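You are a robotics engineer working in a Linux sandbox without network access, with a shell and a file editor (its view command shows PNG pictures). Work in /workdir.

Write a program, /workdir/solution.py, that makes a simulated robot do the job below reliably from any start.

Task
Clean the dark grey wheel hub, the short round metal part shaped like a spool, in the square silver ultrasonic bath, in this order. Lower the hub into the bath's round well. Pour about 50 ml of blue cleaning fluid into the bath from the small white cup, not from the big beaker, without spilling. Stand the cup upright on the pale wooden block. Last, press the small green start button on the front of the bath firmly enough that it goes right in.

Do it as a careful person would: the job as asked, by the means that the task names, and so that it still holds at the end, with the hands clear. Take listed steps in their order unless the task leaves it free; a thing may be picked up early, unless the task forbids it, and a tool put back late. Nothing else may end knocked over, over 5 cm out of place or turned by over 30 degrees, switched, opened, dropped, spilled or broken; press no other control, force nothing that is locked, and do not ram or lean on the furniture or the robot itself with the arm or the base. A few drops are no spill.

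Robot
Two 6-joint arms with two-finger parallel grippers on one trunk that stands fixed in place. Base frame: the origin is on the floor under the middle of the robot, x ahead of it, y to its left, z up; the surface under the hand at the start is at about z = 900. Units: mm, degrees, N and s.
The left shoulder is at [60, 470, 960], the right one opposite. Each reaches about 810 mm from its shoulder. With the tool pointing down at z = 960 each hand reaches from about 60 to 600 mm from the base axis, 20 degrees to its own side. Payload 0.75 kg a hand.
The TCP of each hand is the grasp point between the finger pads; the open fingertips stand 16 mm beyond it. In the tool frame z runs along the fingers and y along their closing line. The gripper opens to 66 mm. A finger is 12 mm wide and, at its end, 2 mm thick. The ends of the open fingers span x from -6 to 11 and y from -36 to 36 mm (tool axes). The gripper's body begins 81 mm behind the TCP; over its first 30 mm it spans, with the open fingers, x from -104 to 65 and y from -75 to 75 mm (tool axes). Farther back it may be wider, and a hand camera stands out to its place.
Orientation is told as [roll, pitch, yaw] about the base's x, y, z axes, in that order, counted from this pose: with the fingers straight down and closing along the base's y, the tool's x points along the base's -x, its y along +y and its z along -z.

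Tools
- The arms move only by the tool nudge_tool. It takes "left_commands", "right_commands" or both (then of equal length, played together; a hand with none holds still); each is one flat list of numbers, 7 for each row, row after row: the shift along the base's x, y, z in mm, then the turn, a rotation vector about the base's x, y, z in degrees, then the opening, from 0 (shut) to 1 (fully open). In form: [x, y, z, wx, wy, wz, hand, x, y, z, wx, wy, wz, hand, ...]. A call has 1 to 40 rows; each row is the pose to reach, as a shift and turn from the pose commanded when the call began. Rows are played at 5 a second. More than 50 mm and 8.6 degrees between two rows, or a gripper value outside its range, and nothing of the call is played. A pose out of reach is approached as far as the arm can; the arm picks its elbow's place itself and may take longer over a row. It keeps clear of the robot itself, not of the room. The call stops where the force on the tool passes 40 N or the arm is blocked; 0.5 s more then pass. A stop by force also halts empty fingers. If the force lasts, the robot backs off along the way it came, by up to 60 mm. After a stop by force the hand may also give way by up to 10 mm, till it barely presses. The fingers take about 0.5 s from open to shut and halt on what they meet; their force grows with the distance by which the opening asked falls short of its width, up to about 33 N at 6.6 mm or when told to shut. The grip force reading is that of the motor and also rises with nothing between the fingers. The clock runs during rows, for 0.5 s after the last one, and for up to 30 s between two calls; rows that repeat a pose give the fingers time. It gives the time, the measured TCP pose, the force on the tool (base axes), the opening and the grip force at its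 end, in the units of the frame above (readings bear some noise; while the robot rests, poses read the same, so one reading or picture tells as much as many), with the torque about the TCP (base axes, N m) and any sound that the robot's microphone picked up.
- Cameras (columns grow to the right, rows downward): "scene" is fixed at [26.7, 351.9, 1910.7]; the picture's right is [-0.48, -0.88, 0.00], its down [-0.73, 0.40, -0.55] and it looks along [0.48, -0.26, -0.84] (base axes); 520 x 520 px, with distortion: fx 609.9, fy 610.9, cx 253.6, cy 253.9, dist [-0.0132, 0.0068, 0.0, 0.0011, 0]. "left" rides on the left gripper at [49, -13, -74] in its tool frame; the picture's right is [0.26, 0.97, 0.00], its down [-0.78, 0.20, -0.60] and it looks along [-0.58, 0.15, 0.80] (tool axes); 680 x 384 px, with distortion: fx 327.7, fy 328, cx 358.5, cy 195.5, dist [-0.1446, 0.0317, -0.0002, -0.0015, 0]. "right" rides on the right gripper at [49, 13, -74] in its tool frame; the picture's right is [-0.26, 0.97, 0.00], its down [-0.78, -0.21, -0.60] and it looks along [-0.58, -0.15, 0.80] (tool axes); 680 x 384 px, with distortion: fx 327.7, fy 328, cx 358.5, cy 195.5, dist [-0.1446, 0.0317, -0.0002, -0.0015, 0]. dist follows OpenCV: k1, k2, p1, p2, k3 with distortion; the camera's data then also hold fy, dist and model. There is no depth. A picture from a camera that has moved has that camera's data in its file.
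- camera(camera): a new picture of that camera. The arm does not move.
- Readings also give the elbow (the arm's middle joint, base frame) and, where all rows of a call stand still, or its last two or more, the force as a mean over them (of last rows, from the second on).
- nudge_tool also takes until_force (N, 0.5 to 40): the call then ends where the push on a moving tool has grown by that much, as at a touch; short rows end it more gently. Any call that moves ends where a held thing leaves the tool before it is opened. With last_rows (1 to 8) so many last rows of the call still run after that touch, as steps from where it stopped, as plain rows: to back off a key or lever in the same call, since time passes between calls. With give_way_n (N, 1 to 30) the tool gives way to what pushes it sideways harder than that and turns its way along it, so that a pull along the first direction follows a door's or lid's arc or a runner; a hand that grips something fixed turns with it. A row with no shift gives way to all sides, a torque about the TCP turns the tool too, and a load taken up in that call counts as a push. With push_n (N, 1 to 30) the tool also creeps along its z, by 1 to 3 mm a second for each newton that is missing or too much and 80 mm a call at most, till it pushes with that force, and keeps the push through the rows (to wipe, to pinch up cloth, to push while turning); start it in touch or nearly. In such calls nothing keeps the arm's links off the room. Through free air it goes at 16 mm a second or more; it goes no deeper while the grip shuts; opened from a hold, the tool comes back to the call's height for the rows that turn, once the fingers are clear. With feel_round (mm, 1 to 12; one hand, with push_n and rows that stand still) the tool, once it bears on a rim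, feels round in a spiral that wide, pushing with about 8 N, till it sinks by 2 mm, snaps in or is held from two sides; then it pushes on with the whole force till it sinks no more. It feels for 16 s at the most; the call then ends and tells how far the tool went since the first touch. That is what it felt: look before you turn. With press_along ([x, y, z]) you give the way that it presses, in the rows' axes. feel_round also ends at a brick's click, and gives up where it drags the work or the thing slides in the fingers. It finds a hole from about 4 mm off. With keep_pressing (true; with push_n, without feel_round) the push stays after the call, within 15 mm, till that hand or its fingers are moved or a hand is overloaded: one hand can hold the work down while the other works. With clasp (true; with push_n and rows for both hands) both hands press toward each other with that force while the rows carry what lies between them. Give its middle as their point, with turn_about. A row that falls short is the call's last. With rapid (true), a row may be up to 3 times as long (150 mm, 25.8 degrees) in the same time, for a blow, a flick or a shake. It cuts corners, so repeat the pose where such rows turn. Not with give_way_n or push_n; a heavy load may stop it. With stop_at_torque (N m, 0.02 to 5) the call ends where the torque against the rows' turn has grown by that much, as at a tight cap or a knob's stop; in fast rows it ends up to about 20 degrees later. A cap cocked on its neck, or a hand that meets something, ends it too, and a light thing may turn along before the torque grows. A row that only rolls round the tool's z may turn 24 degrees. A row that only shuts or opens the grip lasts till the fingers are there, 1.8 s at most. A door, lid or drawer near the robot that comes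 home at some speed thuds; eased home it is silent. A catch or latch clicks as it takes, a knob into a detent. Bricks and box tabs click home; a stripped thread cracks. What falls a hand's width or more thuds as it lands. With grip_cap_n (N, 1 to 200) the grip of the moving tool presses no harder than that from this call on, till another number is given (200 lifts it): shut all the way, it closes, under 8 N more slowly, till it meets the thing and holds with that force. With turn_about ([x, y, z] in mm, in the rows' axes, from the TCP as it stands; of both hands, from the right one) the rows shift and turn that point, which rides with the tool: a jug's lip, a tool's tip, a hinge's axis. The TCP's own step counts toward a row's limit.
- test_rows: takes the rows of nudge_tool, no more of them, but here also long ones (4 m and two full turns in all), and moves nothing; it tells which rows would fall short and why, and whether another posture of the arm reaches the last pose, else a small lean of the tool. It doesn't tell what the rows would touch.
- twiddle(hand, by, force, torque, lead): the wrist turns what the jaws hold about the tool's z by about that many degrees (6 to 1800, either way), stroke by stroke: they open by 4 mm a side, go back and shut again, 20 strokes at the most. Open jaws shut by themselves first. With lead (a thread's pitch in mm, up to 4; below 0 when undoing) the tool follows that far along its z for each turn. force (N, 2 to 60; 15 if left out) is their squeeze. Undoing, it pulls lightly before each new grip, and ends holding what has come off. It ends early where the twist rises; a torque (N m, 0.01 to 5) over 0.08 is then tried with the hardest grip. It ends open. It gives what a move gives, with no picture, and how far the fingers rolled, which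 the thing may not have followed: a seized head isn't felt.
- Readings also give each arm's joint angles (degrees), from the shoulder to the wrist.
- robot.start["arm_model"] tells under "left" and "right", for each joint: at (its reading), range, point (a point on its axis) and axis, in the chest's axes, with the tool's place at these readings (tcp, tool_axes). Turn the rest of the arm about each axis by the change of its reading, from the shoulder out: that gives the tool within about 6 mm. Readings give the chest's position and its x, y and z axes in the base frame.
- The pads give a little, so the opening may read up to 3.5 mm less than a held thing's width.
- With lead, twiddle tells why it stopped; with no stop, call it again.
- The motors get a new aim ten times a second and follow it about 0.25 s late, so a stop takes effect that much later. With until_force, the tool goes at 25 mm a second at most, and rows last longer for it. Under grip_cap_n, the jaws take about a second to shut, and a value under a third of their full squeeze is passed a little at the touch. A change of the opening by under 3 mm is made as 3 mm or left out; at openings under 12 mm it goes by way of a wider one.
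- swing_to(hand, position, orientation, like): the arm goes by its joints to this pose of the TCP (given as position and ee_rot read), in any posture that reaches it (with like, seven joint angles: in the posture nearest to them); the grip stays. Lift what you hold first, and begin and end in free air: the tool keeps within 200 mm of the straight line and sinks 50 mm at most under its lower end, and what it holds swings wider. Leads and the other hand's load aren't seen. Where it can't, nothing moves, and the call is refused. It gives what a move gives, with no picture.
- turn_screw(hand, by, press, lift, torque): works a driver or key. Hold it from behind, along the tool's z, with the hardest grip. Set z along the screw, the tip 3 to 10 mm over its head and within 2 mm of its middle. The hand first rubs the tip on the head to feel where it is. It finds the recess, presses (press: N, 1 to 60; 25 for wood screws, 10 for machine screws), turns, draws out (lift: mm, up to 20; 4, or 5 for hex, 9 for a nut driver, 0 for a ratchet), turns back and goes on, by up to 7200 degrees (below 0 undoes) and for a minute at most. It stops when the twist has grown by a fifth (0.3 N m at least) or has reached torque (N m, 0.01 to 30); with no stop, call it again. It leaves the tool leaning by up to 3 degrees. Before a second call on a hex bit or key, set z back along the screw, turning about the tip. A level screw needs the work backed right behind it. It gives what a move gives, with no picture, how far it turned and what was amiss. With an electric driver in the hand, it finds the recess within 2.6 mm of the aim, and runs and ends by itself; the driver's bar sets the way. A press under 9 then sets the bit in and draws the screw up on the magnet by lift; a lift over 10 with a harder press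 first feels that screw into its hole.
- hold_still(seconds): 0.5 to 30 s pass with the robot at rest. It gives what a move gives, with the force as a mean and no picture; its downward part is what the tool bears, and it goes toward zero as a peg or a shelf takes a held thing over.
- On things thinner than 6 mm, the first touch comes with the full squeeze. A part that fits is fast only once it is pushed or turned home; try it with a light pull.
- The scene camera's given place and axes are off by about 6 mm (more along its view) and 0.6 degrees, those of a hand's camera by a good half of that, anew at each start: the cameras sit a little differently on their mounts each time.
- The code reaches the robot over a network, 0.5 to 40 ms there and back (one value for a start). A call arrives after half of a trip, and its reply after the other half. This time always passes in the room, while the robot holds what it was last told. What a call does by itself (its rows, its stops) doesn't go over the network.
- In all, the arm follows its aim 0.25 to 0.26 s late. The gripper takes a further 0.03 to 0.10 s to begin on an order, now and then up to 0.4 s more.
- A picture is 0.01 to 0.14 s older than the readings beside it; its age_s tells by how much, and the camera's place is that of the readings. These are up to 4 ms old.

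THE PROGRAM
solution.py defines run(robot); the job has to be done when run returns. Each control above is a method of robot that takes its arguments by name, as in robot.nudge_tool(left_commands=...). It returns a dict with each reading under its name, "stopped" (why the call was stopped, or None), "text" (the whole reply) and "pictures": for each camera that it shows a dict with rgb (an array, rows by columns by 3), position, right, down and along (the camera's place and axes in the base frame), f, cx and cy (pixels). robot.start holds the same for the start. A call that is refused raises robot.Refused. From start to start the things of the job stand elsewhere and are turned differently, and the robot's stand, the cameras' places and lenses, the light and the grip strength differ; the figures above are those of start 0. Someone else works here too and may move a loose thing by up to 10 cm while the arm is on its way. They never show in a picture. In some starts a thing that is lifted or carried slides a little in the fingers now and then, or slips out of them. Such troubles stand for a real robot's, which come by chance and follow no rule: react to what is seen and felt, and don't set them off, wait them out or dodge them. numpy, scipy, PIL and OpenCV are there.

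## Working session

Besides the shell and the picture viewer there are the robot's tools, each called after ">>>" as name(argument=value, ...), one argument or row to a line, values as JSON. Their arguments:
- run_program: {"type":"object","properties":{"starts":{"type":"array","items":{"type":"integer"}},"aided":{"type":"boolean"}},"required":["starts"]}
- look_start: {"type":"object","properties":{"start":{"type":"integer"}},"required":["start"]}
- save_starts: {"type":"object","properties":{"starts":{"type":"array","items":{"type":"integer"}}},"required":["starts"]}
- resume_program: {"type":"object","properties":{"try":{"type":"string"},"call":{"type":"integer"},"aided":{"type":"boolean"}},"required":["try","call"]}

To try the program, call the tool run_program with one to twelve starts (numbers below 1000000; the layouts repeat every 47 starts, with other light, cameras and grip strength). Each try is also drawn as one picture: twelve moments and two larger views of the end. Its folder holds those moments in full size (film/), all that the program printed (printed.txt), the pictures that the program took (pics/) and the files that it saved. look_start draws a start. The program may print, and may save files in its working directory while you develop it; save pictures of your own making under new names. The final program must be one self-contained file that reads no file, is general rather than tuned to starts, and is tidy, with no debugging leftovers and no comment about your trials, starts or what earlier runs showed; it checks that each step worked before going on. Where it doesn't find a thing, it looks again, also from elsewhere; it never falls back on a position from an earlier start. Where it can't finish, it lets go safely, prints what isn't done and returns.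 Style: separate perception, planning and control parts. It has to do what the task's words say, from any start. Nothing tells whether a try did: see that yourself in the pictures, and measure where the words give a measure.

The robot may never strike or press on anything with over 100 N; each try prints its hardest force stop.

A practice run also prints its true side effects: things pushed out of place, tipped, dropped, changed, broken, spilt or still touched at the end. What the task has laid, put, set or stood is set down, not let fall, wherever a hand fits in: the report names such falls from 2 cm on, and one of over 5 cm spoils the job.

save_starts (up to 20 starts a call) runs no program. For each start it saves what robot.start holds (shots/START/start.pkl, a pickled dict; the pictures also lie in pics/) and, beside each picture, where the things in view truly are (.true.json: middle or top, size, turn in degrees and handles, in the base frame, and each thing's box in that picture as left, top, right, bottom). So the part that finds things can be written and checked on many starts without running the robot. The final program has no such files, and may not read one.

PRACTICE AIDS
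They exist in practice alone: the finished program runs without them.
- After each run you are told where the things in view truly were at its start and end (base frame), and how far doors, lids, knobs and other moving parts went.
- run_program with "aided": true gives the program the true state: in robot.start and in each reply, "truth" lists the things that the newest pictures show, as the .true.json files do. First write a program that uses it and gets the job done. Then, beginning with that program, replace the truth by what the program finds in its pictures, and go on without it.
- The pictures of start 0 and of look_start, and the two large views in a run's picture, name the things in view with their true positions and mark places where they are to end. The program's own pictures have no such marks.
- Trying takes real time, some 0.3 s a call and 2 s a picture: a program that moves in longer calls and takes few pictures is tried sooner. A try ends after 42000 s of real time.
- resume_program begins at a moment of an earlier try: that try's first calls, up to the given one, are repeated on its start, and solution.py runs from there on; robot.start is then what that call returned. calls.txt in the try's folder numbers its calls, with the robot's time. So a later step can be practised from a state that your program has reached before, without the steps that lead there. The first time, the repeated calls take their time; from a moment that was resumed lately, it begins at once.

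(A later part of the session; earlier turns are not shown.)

View /workdir/viz/a.png

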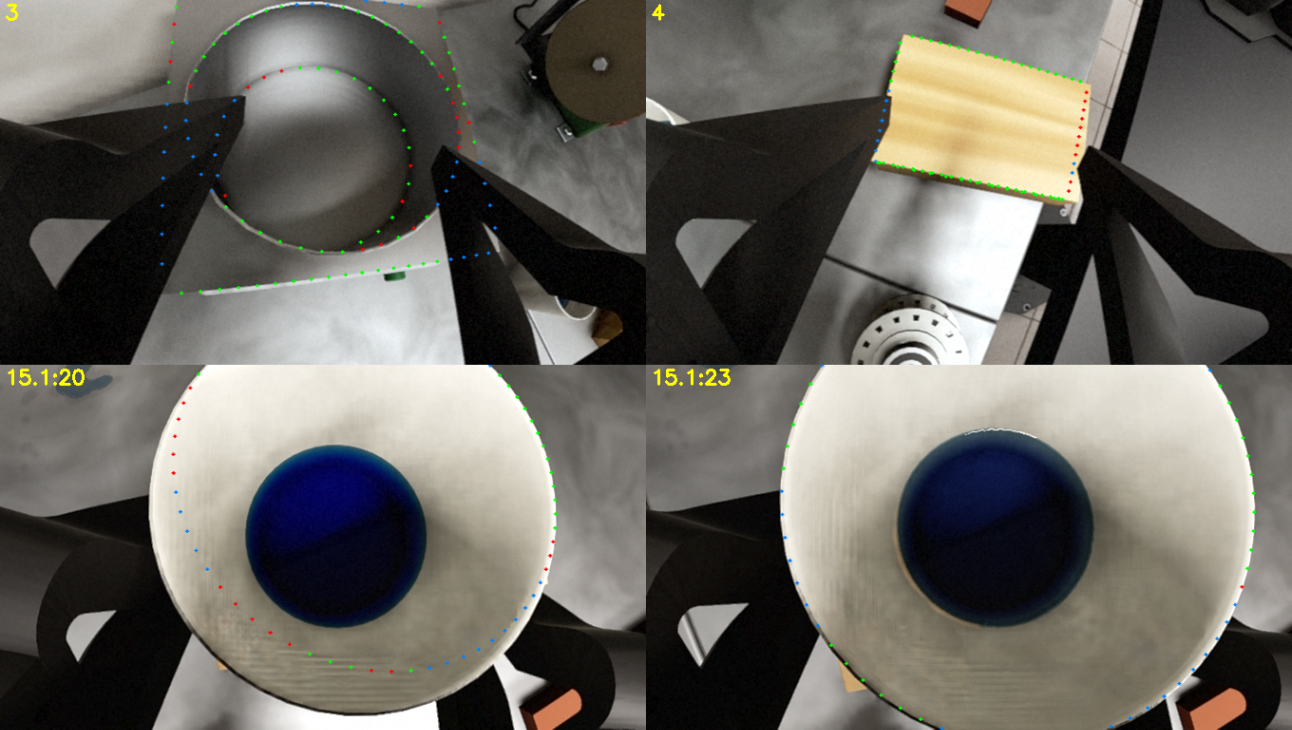

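```bash
cd /workdir && wc -l src/* dev/* && cat src/a_head.py src/b_percep.py
```

```text
   115 src/a_head.py
   499 src/b_percep.py
   371 src/c_plan.py
   123 src/d_control.py
   228 src/e_job.py
    39 dev/base.py
    20 dev/build.py
    59 dev/cal_bath.py
    31 dev/dbg.py
    61 dev/devlib.py
    19 dev/e1.py
    38 dev/e2.py
    18 dev/e3.py
    22 dev/force.py
     6 dev/fric.py
     7 dev/held.py
    41 dev/kin.py
    39 dev/m1.py
    36 dev/m2.py
    17 dev/m3.py
    10 dev/m4.py
    48 dev/m5.py
     1 dev/mk.sh
    11 dev/mont.py
    17 dev/mv.py
     7 dev/mvs.py
     8 dev/scn.py
    10 dev/show.py
     7 dev/t2.py
    11 dev/t3.py
    14 dev/t_plan.py
    14 dev/t_scene.py
    20 dev/vis.py
    16 dev/x_calm.py
    21 dev/x_hub.py
    11 dev/x_pour.py
    18 dev/x_press.py
     6 dev/x_watch.py
     7 dev/zoom.py
  2046 total
"""Cleans the wheel hub in the ultrasonic bath.

The hub is lowered into the well, 50 ml are poured in from the cup, the cup is
stood on the wooden block and the start button is pressed.

Parts: geometry, perception (outline models fitted to pictures), planning
(kinematics, clearance, choice of hand poses), control (arm motion, the steps).
Units are mm, degrees, N, s and ml; everything is in the robot's base frame.
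"""
import math
from dataclasses import dataclass, replace

import cv2
import numpy as np
from scipy.ndimage import map_coordinates
from scipy.optimize import least_squares
from scipy.spatial.transform import Rotation

# ----------------------------------------------------------------------------
# Geometry
# ----------------------------------------------------------------------------

BENCH_Z = 900.0
UP = np.array([0.0, 0.0, 1.0])
TOOL_DOWN = np.diag([-1.0, 1.0, -1.0])

HUB_RADIUS, HUB_SHOULDER_Z, HUB_TOP_Z, BEARING_RADIUS = 34.0, 45.0, 55.0, 16.0
CUP_FOOT_RADIUS, CUP_RIM_RADIUS, CUP_HEIGHT = 28.2, 34.0, 70.0
CUP_WALL, CUP_FLOOR = 1.5, 2.0
BEAKER_FOOT_RADIUS, BEAKER_RIM_RADIUS, BEAKER_HEIGHT = 43.0, 48.0, 130.0
BLOCK_HALF, BLOCK_HEIGHT = np.array([70.0, 45.0]), 34.0
BATH_HALF, BATH_TOP_Z, BATH_HEIGHT, PANEL_X = 100.0, 138.3, 142.0, -105.0
WELL_RADIUS, WELL_FLOOR_RADIUS, WELL_FLOOR_Z = 87.7, 82.0, 74.3
BUTTON, BUTTON_RADIUS = np.array([-113.0, -65.0, 35.0]), 9.8
DISPLAY_Y, DISPLAY_Z = (-4.4, 65.8), (22.5, 50.7)


def turn(vector):
    """The rotation matrix of a rotation vector in degrees."""
    return Rotation.from_rotvec(np.asarray(vector, float), degrees=True).as_matrix()


def turn_vector(matrix):
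    return Rotation.from_matrix(matrix).as_rotvec(degrees=True)


def about_y(angle):
    c, s = math.cos(math.radians(angle)), math.sin(math.radians(angle))
    return np.array([[c, 0.0, s], [0.0, 1.0, 0.0], [-s, 0.0, c]])


def about_z(angle):
    c, s = math.cos(math.radians(angle)), math.sin(math.radians(angle))
    return np.array([[c, -s, 0.0], [s, c, 0.0], [0.0, 0.0, 1.0]])


def bearing_of(vector):
    """The angle of a vector's horizontal part against the base's x."""
    return math.degrees(math.atan2(vector[1], vector[0]))


def length(vector):
    return float(np.linalg.norm(vector))


def unit(vectors):
    vectors = np.asarray(vectors, float)
    return vectors / np.maximum(np.linalg.norm(vectors, axis=-1, keepdims=True), 1e-9)


def turn_between(start, end):
    """The least rotation that takes one direction to another."""
    axis = np.cross(start, end)
    return turn(unit(axis) * math.degrees(math.atan2(length(axis), np.dot(start, end))))


@dataclass(frozen=True, eq=False)
class Pose:
    at: np.ndarray
    axes: np.ndarray

    def __matmul__(self, other):
        return Pose(self.place(other.at), self.axes @ other.axes)

    def inverse(self):
        return Pose(-self.axes.T @ self.at, self.axes.T)

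    def place(self, points):
        """Points of this pose's own frame in the outer frame."""
        return np.asarray(points, float) @ self.axes.T + self.at

    def local(self, points):
        return (np.asarray(points, float) - self.at) @ self.axes

    def shifted(self, shift):
        return Pose(self.at + shift, self.axes)

    def nudged(self, six, pivot):
        """Shifted by six[:3] and turned by six[3:] about a point of its own frame."""
        axes = turn(six[3:]) @ self.axes
        return Pose(self.place(pivot) + six[:3] - axes @ pivot, axes)

    def upright(self):
        """The same pose with its lean taken out."""
        return Pose(self.at, turn_between(self.axes[:, 2], UP) @ self.axes)

    @property
    def lean(self):
        return math.degrees(math.acos(np.clip(self.axes[2, 2], -1, 1)))


def standing(x, y, z=BENCH_Z, yaw=0.0):
    return Pose(np.array([x, y, z], float), about_z(yaw))


# ----------------------------------------------------------------------------
# Perception: pictures
# ----------------------------------------------------------------------------

# Colour mixes in which the inner side of an edge is the higher one.
BRIGHT, DARK, WOOD, GREEN, EITHER = range(5)
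MIXES = np.array([[0.33, 0.34, 0.33], [-0.33, -0.34, -0.33], [1.2, 0.0, -0.9],
                  [-1.0, 2.0, -1.0], [0.33, 0.34, 0.33]], np.float32)
FAINT_EDGE = 0.02
NOISE_FLOOR = 25.0


class View:
    """A picture with its camera's model and a mask of what the fingers hide."""

    def __init__(self, picture):
        self.rgb = np.asarray(picture["rgb"], np.float32)
        self.smooth = cv2.GaussianBlur(self.rgb, (0, 0), 0.7)
        u, _, v = np.linalg.svd(np.array([picture[k] for k in ("right", "down", "along")], float).T)
        self.pose = Pose(np.array(picture["position"], float), u @ v)
        self.focal = np.array([picture["f"], picture.get("fy", picture["f"])], float)
        self.centre = np.array([picture["cx"], picture["cy"]], float)
        self.dist = [float(k) for k in picture.get("dist", [0.0] * 5)]
        self.free = np.zeros(self.rgb.shape[:2], np.uint8)
        self.free[3:-3, 3:-3] = 1

    def project(self, points):
        seen = self.pose.local(points)
        depth = np.maximum(seen[..., 2], 1.0)
        x, y = np.clip(seen[..., 0] / depth, -3, 3), np.clip(seen[..., 1] / depth, -3, 3)
        k1, k2, p1, p2, k3 = self.dist
        r = x * x + y * y
        gain = 1 + r * (k1 + r * (k2 + r * k3))
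        return np.stack([x * gain + 2 * p1 * x * y + p2 * (r + 2 * x * x),
                         y * gain + p1 * (r + 2 * y * y) + 2 * p2 * x * y], -1) * self.focal + self.centre

    def index(self, pixels):
        """Rows and columns; pixels off the picture go to its masked border."""
        rows, columns = self.free.shape
        return (np.clip(pixels[..., 1] + 0.5, 0, rows - 1).astype(int),
                np.clip(pixels[..., 0] + 0.5, 0, columns - 1).astype(int))

    def shows(self, pixels):
        return self.free[self.index(pixels)] > 0

    def hide(self, points):
        """Masks the convex hull of these points."""
        hull = cv2.convexHull(np.clip(self.project(points), -5000, 5000).astype(np.int32))
        cv2.fillConvexPoly(self.free, hull, 0)

    def scale(self, point):
        """Pixels per mm at this point."""
        return self.focal[0] / max(length(point - self.pose.at), 40.0)

    def sample(self, pixels):
        """RGB at fractional pixels."""
        where = [pixels[..., 1], pixels[..., 0]]
        return np.stack([map_coordinates(self.smooth[..., k], where, order=1, mode="nearest")
                         for k in range(3)], -1)

    def edge_directions(self, mix, blur):
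        """The gradient of a colour mix as complex numbers, of size 1 at clear edges."""
        tone = cv2.GaussianBlur(np.log(self.smooth + NOISE_FLOOR) @ MIXES[mix], (0, 0), blur)
        rows, columns = np.gradient(tone)
        gradient = (columns + 1j * rows) * math.hypot(blur, 1.0)
        return (gradient / np.hypot(np.abs(gradient), 2 * FAINT_EDGE) * self.free).astype(np.complex64)


# ----------------------------------------------------------------------------
# Perception: outlines
#
# An outline is an array with a row for each sample of a visible edge: the
# point, the edge's direction (inner side to the left, as seen) and the colour
# mix.  The functions take the camera's place in the thing's own frame, whose
# origin is the middle of its foot.
# ----------------------------------------------------------------------------

def ring(radius, z, mix, count=36):
    angles = (np.arange(count) + 0.5) * 2 * np.pi / count
    c, s, one = np.cos(angles), np.sin(angles), np.ones(count)
    return np.c_[radius * c, radius * s, z * one, -s, c, 0 * one, mix * one]


def line(start, end, mix, count):
    start, end = np.array(start, float), np.array(end, float)
    shares = (np.arange(count)[:, None] + 1.0) / (count + 1)
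    return np.c_[start + shares * (end - start), np.tile(unit(end - start), (count, 1)), np.full(count, mix)]


def reversed_edge(edge):
    return edge * [1, 1, 1, -1, -1, -1, 1]


def facing(edge, eye, taper=0.0):
    """Which samples of a ring lie on the side of a cone that faces the eye."""
    normals = np.c_[unit(edge[:, :2]), np.full(len(edge), -taper)]
    return ((eye - edge[:, :3]) * normals).sum(1) > 0


def cone_sides(foot_radius, foot_z, top_radius, top_z, eye, mix, count):
    """The two straight edges that a cone shows."""
    radius_at_eye = foot_radius + (top_radius - foot_radius) * (eye[2] - foot_z) / (top_z - foot_z)
    if radius_at_eye >= length(eye[:2]):
        return np.zeros((0, 7))
    half = math.degrees(math.acos(max(radius_at_eye / length(eye[:2]), -1.0)))
    right, left = (about_z(bearing_of(eye) + a)[:, 0] for a in (half, -half))
    return np.vstack([line(right * foot_radius + UP * foot_z, right * top_radius + UP * top_z, mix, count),
                      line(left * top_radius + UP * top_z, left * foot_radius + UP * foot_z, mix, count)])


def passes_at(points, eye, z):
    """How far from the axis the sight lines of points cross a height; inf if they do not."""
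    share = (z - points[:, 2]) / np.maximum(eye[2] - points[:, 2], 1e-6)
    radius = np.linalg.norm(points[:, :2] + share[:, None] * (eye[:2] - points[:, :2]), axis=1)
    return np.where((share > 1e-6) & (share < 1), radius, np.inf)


def hub_outline(eye):
    flange, under = ring(HUB_RADIUS, 42.0, EITHER, 48), ring(HUB_RADIUS, 38.0, EITHER)
    foot = ring(HUB_RADIUS, 4.0, EITHER)
    shoulder, seat = ring(22.0, HUB_SHOULDER_Z, EITHER, 24), ring(BEARING_RADIUS, HUB_SHOULDER_Z, EITHER, 20)
    outline = np.vstack([
        flange, under[facing(under, eye)], foot, shoulder[facing(shoulder, eye)], seat[facing(seat, eye)],
        cone_sides(21.0, 6.0, 21.0, 36.0, eye, EITHER, 5),
        ring(BEARING_RADIUS, HUB_TOP_Z, EITHER, 20), ring(13.3, HUB_TOP_Z, DARK, 24),
        ring(9.2, HUB_TOP_Z, BRIGHT, 14), ring(6.5, HUB_TOP_Z, DARK, 16)])
    for radius, z in ((21.0, 14), (21.0, 26), (HUB_RADIUS, 38), (HUB_RADIUS, 42), (22.0, HUB_SHOULDER_Z),
                      (BEARING_RADIUS, 50), (BEARING_RADIUS, HUB_TOP_Z)):
        outline = outline[passes_at(outline, eye, z) > radius - 0.3]
    return outline


def vessel_outline(eye, foot_radius, rim_radius, height):
    taper = (rim_radius - foot_radius) / height
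    rim, foot = ring(rim_radius, height, BRIGHT, 72), ring(foot_radius, 0.0, BRIGHT)
    near = facing(rim, eye, taper)
    rim[near, 6] = EITHER
    return np.vstack([rim[~near], rim[near][::2], foot[facing(foot, eye, taper)],
                      cone_sides(foot_radius, 0.0, rim_radius, height, eye, BRIGHT, 12)])


def cup_outline(eye):
    return vessel_outline(eye, CUP_FOOT_RADIUS, CUP_RIM_RADIUS, CUP_HEIGHT)


def beaker_outline(eye):
    return vessel_outline(eye, BEAKER_FOOT_RADIUS, BEAKER_RIM_RADIUS, BEAKER_HEIGHT)


def box_sides(half, eye):
    """For each side of a box, counter-clockwise from the -x side: its two foot corners and if it shows."""
    corners = np.array([[-1, 1, 0], [-1, -1, 0], [1, -1, 0], [1, 1, 0]]) * [half[0], half[1], 0.0]
    pairs = zip(corners, np.roll(corners, -1, 0))
    return [(a, b, np.dot(eye - a, np.cross(b - a, UP)) > 0) for a, b in pairs]


def block_outline(eye):
    sides, top, edges = box_sides(BLOCK_HALF, eye), UP * BLOCK_HEIGHT, []
    for k, (a, b, shows) in enumerate(sides):
        count = int(length(b - a) / 7)
        edges.append(line(a + top, b + top, BRIGHT if shows else WOOD, count))
        if shows:
            edges.append(line(a, b, WOOD, count // 2))
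        if shows != sides[k - 1][2]:
            edges.append(line(a + top, a, WOOD, 3) if shows else line(a, a + top, WOOD, 3))
    return np.vstack(edges)


def button_outline(eye):
    """In the bath's frame."""
    seat = Pose(np.r_[PANEL_X, BUTTON[1:]], about_y(-90))
    eye, proud = seat.local(eye), PANEL_X - BUTTON[0] - 1
    face, foot = ring(BUTTON_RADIUS - 0.3, proud, GREEN, 24), ring(BUTTON_RADIUS, 0.0, GREEN, 24)
    outline = np.vstack([face[~facing(face, eye)], foot[facing(foot, eye)]])
    return np.c_[seat.place(outline[:, :3]), outline[:, 3:6] @ seat.axes.T, outline[:, 6]]


def bath_outline(eye):
    """The bath's front faces its own -x."""
    sides, top, edges = box_sides((BATH_HALF, BATH_HALF), eye), UP * BATH_TOP_Z, []
    above = eye[2] > BATH_HEIGHT + 10
    if above:
        floor = ring(WELL_FLOOR_RADIUS, WELL_FLOOR_Z, EITHER, 30)
        edges += [ring(WELL_RADIUS, BATH_HEIGHT, EITHER, 48), floor[passes_at(floor, eye, BATH_HEIGHT) < WELL_RADIUS - 3]]
    for k, (a, b, shows) in enumerate(sides):
        if shows or above:
            edges.append(line(a + top, b + top, DARK if k == 0 and shows and above else EITHER, 20 if k == 0 else 12))
        if shows or sides[k - 1][2]:
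            edges.append(line(a + top / 2, a + top, EITHER, 6))
    if sides[0][2]:
        (right, left), (low, high) = DISPLAY_Y, DISPLAY_Z
        corners = [(PANEL_X, y, z) for y, z in ((left, low), (right, low), (right, high), (left, high))]
        edges += [line(corners[k - 1], corners[k], GREEN, 8 if k % 2 else 4) for k in range(4)]
        edges += [line((PANEL_X + 1.5, BATH_HALF, 5.5), (PANEL_X + 1.5, -BATH_HALF, 5.5), BRIGHT, 14), button_outline(eye)]
    return np.vstack(edges)


def colours_at(view, pose, points):
    pixels = view.project(pose.place(points))
    return view.sample(pixels[view.shows(pixels)])


def any_colour(view, pose):
    return 1.0


def wood_colour(view, pose):
    """How much of the block's top is pale yellow."""
    shares = np.linspace(-0.85, 0.85, 7)
    points = [(x * BLOCK_HALF[0], y * BLOCK_HALF[1], BLOCK_HEIGHT) for x in shares for y in shares]
    red, green, blue = colours_at(view, pose, points).T
    return float(np.mean((blue < 0.85 * red) & (green > 0.66 * red) & (red > 110))) if len(red) else 0.0


def white_rim(radius, height):
    def share(view, pose):
        colours = colours_at(view, pose, ring(radius - 1.5, height - 0.5, BRIGHT)[:, :3])
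        white = (colours.min(1) > 0.7 * colours.max(1)) & (colours.max(1) > 80)
        return float(white.mean()) if len(white) else 0.0
    return share


@dataclass(frozen=True)
class Shape:
    name: str
    outline: object
    height: float
    grain: float  # step of the search for it
    colour: object = any_colour
    yaws: tuple = (0.0,)

    @property
    def pivot(self):
        return UP * self.height


HUB = Shape("hub", hub_outline, HUB_TOP_Z, 3.0)
CUP = Shape("cup", cup_outline, CUP_HEIGHT, 5.0, white_rim(CUP_RIM_RADIUS, CUP_HEIGHT))
BEAKER = Shape("beaker", beaker_outline, BEAKER_HEIGHT, 7.0, white_rim(BEAKER_RIM_RADIUS, BEAKER_HEIGHT))
BLOCK = Shape("block", block_outline, BLOCK_HEIGHT, 9.0, wood_colour, tuple(range(0, 180, 10)))
BATH = Shape("bath", bath_outline, BATH_HEIGHT, 9.0, any_colour, tuple(range(-48, 49, 6)))


# ----------------------------------------------------------------------------
# Perception: finding and fitting
# ----------------------------------------------------------------------------

@dataclass(frozen=True)
class Sighting:
    pose: Pose
    support: float  # share of the outline in view that has an edge under it
    in_view: float  # share of the outline that the picture can show

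    @property
    def evidence(self):
        return self.support * math.sqrt(self.in_view)


def trace(view, pose, outline):
    """The outline's pixels and its inward normals there."""
    pixels = view.project(pose.place(outline[:, :3]))
    along = unit(view.project(pose.place(outline[:, :3] + 0.1 * outline[:, 3:6])) - pixels)
    return pixels, np.c_[along[:, 1], -along[:, 0]]


def nearest_edges(view, pixels, normals, mixes, reach):
    """Along each normal, the offset in pixels and the strength of the likeliest edge."""
    steps = np.arange(-math.ceil(reach) - 1, math.ceil(reach) + 1.1, 0.5)
    places = pixels[:, None] + steps[None, :, None] * normals[:, None]
    colours = view.sample(places)
    tones = (colours * MIXES[mixes][:, None]).sum(2) / (colours.mean((1, 2))[:, None] + NOISE_FLOOR)
    slopes = (tones[:, 4:] - tones[:, :-4]) / 2
    slopes[mixes == EITHER] = np.abs(slopes[mixes == EITHER])
    steps = steps[2:-2]
    peaks = np.zeros_like(slopes, bool)
    peaks[:, 1:-1] = (slopes[:, 1:-1] >= slopes[:, :-2]) & (slopes[:, 1:-1] > slopes[:, 2:])
    peaks &= view.shows(places[:, 2:-2])
    merit = np.sqrt(np.maximum(slopes, 0)) * peaks * np.exp(-(steps / reach) ** 2)
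    best, rows = np.clip(merit.argmax(1), 1, len(steps) - 2), np.arange(len(pixels))
    before, at, after = (slopes[rows, best + k] for k in (-1, 0, 1))
    fraction = np.clip(0.5 * (after - before) / np.maximum(2 * at - before - after, 1e-6), -0.5, 0.5)
    return steps[best] + 0.5 * fraction, np.where(merit.max(1) > 0, at, 0.0)


def fit(view, outline_of, pivot, guess, spread, reach):
    """Moves a pose till its outline lies on the picture's edges.

    spread is how far the guess may be off in each of its six freedoms (mm and
    degrees), reach how far from the outline edges are looked for at first (pixels).
    """
    six, spread = np.zeros(6), np.array(spread, float)
    for span in [max(reach * 0.7 ** k, 2.0) for k in range(8)]:
        pose = guess.nudged(six, pivot)
        outline = outline_of(pose.local(view.pose.at))
        pixels, normals = trace(view, pose, outline)
        shown = view.shows(pixels)
        if shown.sum() < 12:
            return Sighting(pose, 0.0, 0.0)
        outline, pixels, normals = outline[shown], pixels[shown], normals[shown]
        offsets, strengths = nearest_edges(view, pixels, normals, outline[:, 6].astype(int), span)
        slopes = np.stack([((view.project(guess.nudged(six + 0.05 * step, pivot).place(outline[:, :3])) - pixels)
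                            * normals).sum(1) / 0.05 for step in np.eye(6)], 1)
        trust, change = np.clip(strengths / FAINT_EDGE - 0.5, 0, 1.5), np.zeros(6)
        for width in (span, span / 2, span / 3, span / 3):
            weights = 0.3 * trust / (1 + ((offsets - slopes @ change) / width) ** 2) ** 2
            change = np.linalg.solve((slopes.T * weights) @ slopes + np.diag(spread ** -2),
                                     (slopes.T * weights) @ offsets - six * spread ** -2)
        six += change
    hits = (np.abs(offsets - slopes @ change) < 1.0) * np.clip(strengths / FAINT_EDGE - 0.5, 0, 1)
    return Sighting(guess.nudged(six, pivot), float(hits.mean()), float(shown.mean()))


def candidates(view, shape, low, high, heights, yaws, count):
    """The upright poses in a rectangle whose outlines best follow the picture's edges."""
    blur = max(0.4 * shape.grain * view.scale(np.r_[(low + high) / 2, heights[0] + shape.height]), 0.5)
    fields = {}
    tile = int(100 / shape.grain)
    xs, ys = (np.arange(a, b + 1, shape.grain) for a, b in zip(low, high))
    scores = np.zeros((len(heights), len(yaws), len(xs), len(ys)), np.float32)
    for h, w, i, j in np.ndindex(len(heights), len(yaws), -(-len(xs) // tile), -(-len(ys) // tile)):
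        part = (slice(i * tile, (i + 1) * tile), slice(j * tile, (j + 1) * tile))
        grid = np.stack(np.meshgrid(xs[part[0]], ys[part[1]], [heights[h]], indexing="ij"), -1)[:, :, 0]
        middle = standing(*grid.mean((0, 1)), yaws[w])
        outline = shape.outline(middle.local(view.pose.at))[::2]
        normals = trace(view, middle, outline)[1] @ [1, -1j]
        rows, columns = view.index(view.project(grid[:, :, None] + outline[:, :3] @ middle.axes.T))
        for mix in np.unique(outline[:, 6]).astype(int):
            if mix not in fields:
                fields[mix] = view.edge_directions(mix, blur)
            chosen = outline[:, 6] == mix
            agreement = fields[mix][rows[..., chosen], columns[..., chosen]] * normals[chosen]
            merit = (agreement ** 2).real if mix == EITHER else agreement.real
            scores[h, w, part[0], part[1]] += merit.sum(2) / len(outline)
    poses = []
    for _ in range(count):
        h, w, i, j = np.unravel_index(scores.argmax(), scores.shape)
        poses.append(standing(xs[i], ys[j], heights[h], yaws[w]))
        scores[:, :, max(i - 2, 0):i + 3, max(j - 2, 0):j + 3] = -1
    return poses


SCENE_SPREAD = (50, 50, 1.5, 0.3, 0.3, 20)
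HAND_SPREAD = (50, 50, 12, 3, 3, 20)


def refine(view, shape, guess, spread, reach):
    sighting = fit(view, shape.outline, shape.pivot, guess, spread, reach)
    return replace(sighting, support=sighting.support * min(1.0, shape.colour(view, sighting.pose) / 0.8))


def search(view, shape, low, high, heights, spread, yaws=None):
    """The best sighting of a thing that stands in a rectangle at one of these heights."""
    guesses = candidates(view, shape, np.array(low, float), np.array(high, float), heights, yaws or shape.yaws, 6)
    sightings = [refine(view, shape, guess, spread, 1.5 + 1.2 * shape.grain * view.scale(guess.place(shape.pivot)))
                 for guess in guesses]
    return max(sightings, key=lambda sighting: sighting.evidence)


# ----------------------------------------------------------------------------
# Perception: the hand in its own camera
# ----------------------------------------------------------------------------

FULL_OPENING = 66.0
FINGER_TIP_X, FINGER_TIP_Z = (-2.0, 8.5), 16.0
# Corners of a finger in the tool frame, with y counted from its tip's inner face.
FINGER_BLADE = np.array([[-2, 0, 16], [8.5, 0, 16], [8.5, 2.5, 16], [-19.5, 4.6, -35], [21, 4.6, -35],
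                         [21.5, 19, -35], [-19.5, 19, -35]], float)
FINGER_ROOT = np.array([[x, y, z] for y in (1.5, 34.0) for x, z in ((24.5, -38), (29, -48), (29, -62), (-26, -52))])


def finger_points(corners, side, opening):
    return (corners + [0, opening / 2, 0]) * [1, side, 1]


def fingers_outline(opening):
    corners = np.array([[-19.5, 5.0, -35], [-2, 0.4, 16], [8.5, 0.4, 16], [8, 2.3, 16], [17, 13, -20]])
    edges = []
    for side in (1, -1):
        a, b, c, d, e = finger_points(corners, side, opening)
        edge = np.vstack([line(a, b, DARK, 24), line(b, c, DARK, 7), line(d, e, DARK, 20)])
        edges.append(reversed_edge(edge) if side > 0 else edge)
    return np.vstack(edges)


def true_mount(view, tool, opening):
    """Where the camera truly sits on the hand, judged by the open fingers; None if they are unclear."""
    outline, pivot = fingers_outline(opening), tool.local(view.pose.at)
    starts = [tool.shifted(tool.axes @ shift) for shift in np.vstack([np.zeros(3), 5 * np.eye(3), -5 * np.eye(3)])]
    best = max((fit(view, lambda eye: outline, pivot, start, (6, 6, 6, 0.35, 0.35, 0.35), 14) for start in starts),
               key=lambda sighting: sighting.support)
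    return best.pose.inverse() @ view.pose if best.support > 0.55 else None


def hide_fingers(view, tool, opening):
    for side in (1, -1):
        for corners in (FINGER_BLADE, FINGER_ROOT):
            view.hide(tool.place(finger_points(corners, side, opening)))
    view.free = cv2.erode(view.free, np.ones((7, 7), np.uint8))


# ----------------------------------------------------------------------------
# Perception: the fluid in the cup
# ----------------------------------------------------------------------------

def cup_bore(z):
    """The cup's inner radius at a height."""
    return CUP_FOOT_RADIUS - CUP_WALL + (CUP_RIM_RADIUS - CUP_FOOT_RADIUS) * z / CUP_HEIGHT


def cup_lining():
    """Points that cover the inside of the cup."""
    wall = [ring(cup_bore(z), z, 0, 120)[:, :3] for z in np.arange(CUP_FLOOR + 0.5, CUP_HEIGHT - 1, 0.5)]
    floor = [ring(r, CUP_FLOOR, 0, int(4 * r) + 1)[:, :3] for r in np.arange(0.5, cup_bore(0), 1.0)]
    return np.vstack(wall + floor)


def fluid_volume(up, level):
    """The ml in the cup below the plane up . point = level, in the cup's frame."""
    slices = np.linspace(CUP_FLOOR, CUP_HEIGHT, 137)
    z = (slices[1:] + slices[:-1]) / 2
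    radius = cup_bore(z)
    chord = np.clip((level - up[2] * z) / max(length(up[:2]), 1e-6) / radius, -1, 1)
    areas = radius ** 2 * (np.pi - np.arccos(chord) + chord * np.sqrt(1 - chord ** 2))
    return float(areas.sum() * (slices[1] - slices[0]) / 1000)


def volume_kept(tilt):
    """The ml that stay in the cup at this tilt."""
    up = about_y(-tilt) @ UP
    return fluid_volume(up, up @ [cup_bore(CUP_HEIGHT), 0, CUP_HEIGHT])


def tilt_keeping(volume):
    tilts = np.arange(95.0, 0.0, -1.0)
    return float(np.interp(volume, [volume_kept(tilt) + 1e-6 * (95 - tilt) for tilt in tilts], tilts))


@dataclass(frozen=True)
class Fluid:
    up: np.ndarray  # normal of its surface in the cup's frame
    level: float
    misfit: float  # share of the cup's inside that looks otherwise

    @property
    def volume(self):
        return fluid_volume(self.up, self.level)

    @property
    def tilt(self):
        return math.degrees(math.acos(np.clip(self.up[2], -1, 1)))


def measure_fluid(view, cup, up, up_spread):
    """Fits the plane that parts the cup's dark blue inside from its white inside; None if that is hidden.

    up is the expected normal in the cup's frame, up_spread how many degrees it may be off.
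    """
    points = cup_lining()
    pixels = view.project(cup.place(points))
    seen = view.shows(pixels) & (passes_at(points, cup.local(view.pose.at), CUP_HEIGHT) < cup_bore(CUP_HEIGHT) - 2)
    if seen.sum() < 500:
        return None
    points, red = points[seen], view.sample(pixels[seen])[:, 0]
    wet = np.clip((0.55 - red / max(np.percentile(red, 85), 80.0)) / 0.3, 0, 1)
    heights = points @ up
    order = np.argsort(heights)
    level = heights[order][np.cumsum(wet[order] - 0.5).argmax()]
    across = np.linalg.svd(up[None])[2][1:]

    def plane(x):
        return unit(up + np.radians(x[:2]) @ across), x[2]

    def errors(x, softness):
        normal, height = plane(x)
        return np.r_[0.5 + 0.5 * np.tanh((height - points @ normal) / softness) - wet, 0.5 * x[:2] / up_spread]

    x = np.array([0.0, 0.0, level])
    for softness in (3.0, 0.8):
        x = least_squares(errors, x, args=(softness,)).x
    return Fluid(*plane(x), float(np.mean(np.abs(errors(x, 0.8)[:-2]) > 0.6)))


def standing_cup(view, sighting, spread):
    """Sharpens a sighting of the upright cup by its fluid's edge, and measures the fluid."""
    pose, fluid = sighting.pose, None
    for up_spread in (10.0, 1.0, 0.3):
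        fluid = measure_fluid(view, pose, UP, up_spread)
        if fluid is None:
            break
        height = fluid.level / fluid.up[2]
        shore = ring(cup_bore(height), height, DARK, 60)

        def outline(eye):
            return np.vstack([cup_outline(eye), shore[passes_at(shore, eye, CUP_HEIGHT) < cup_bore(CUP_HEIGHT) - 1]])

        pose = fit(view, outline, CUP.pivot, pose, spread, 6).pose
    return replace(sighting, pose=pose), fluid
```

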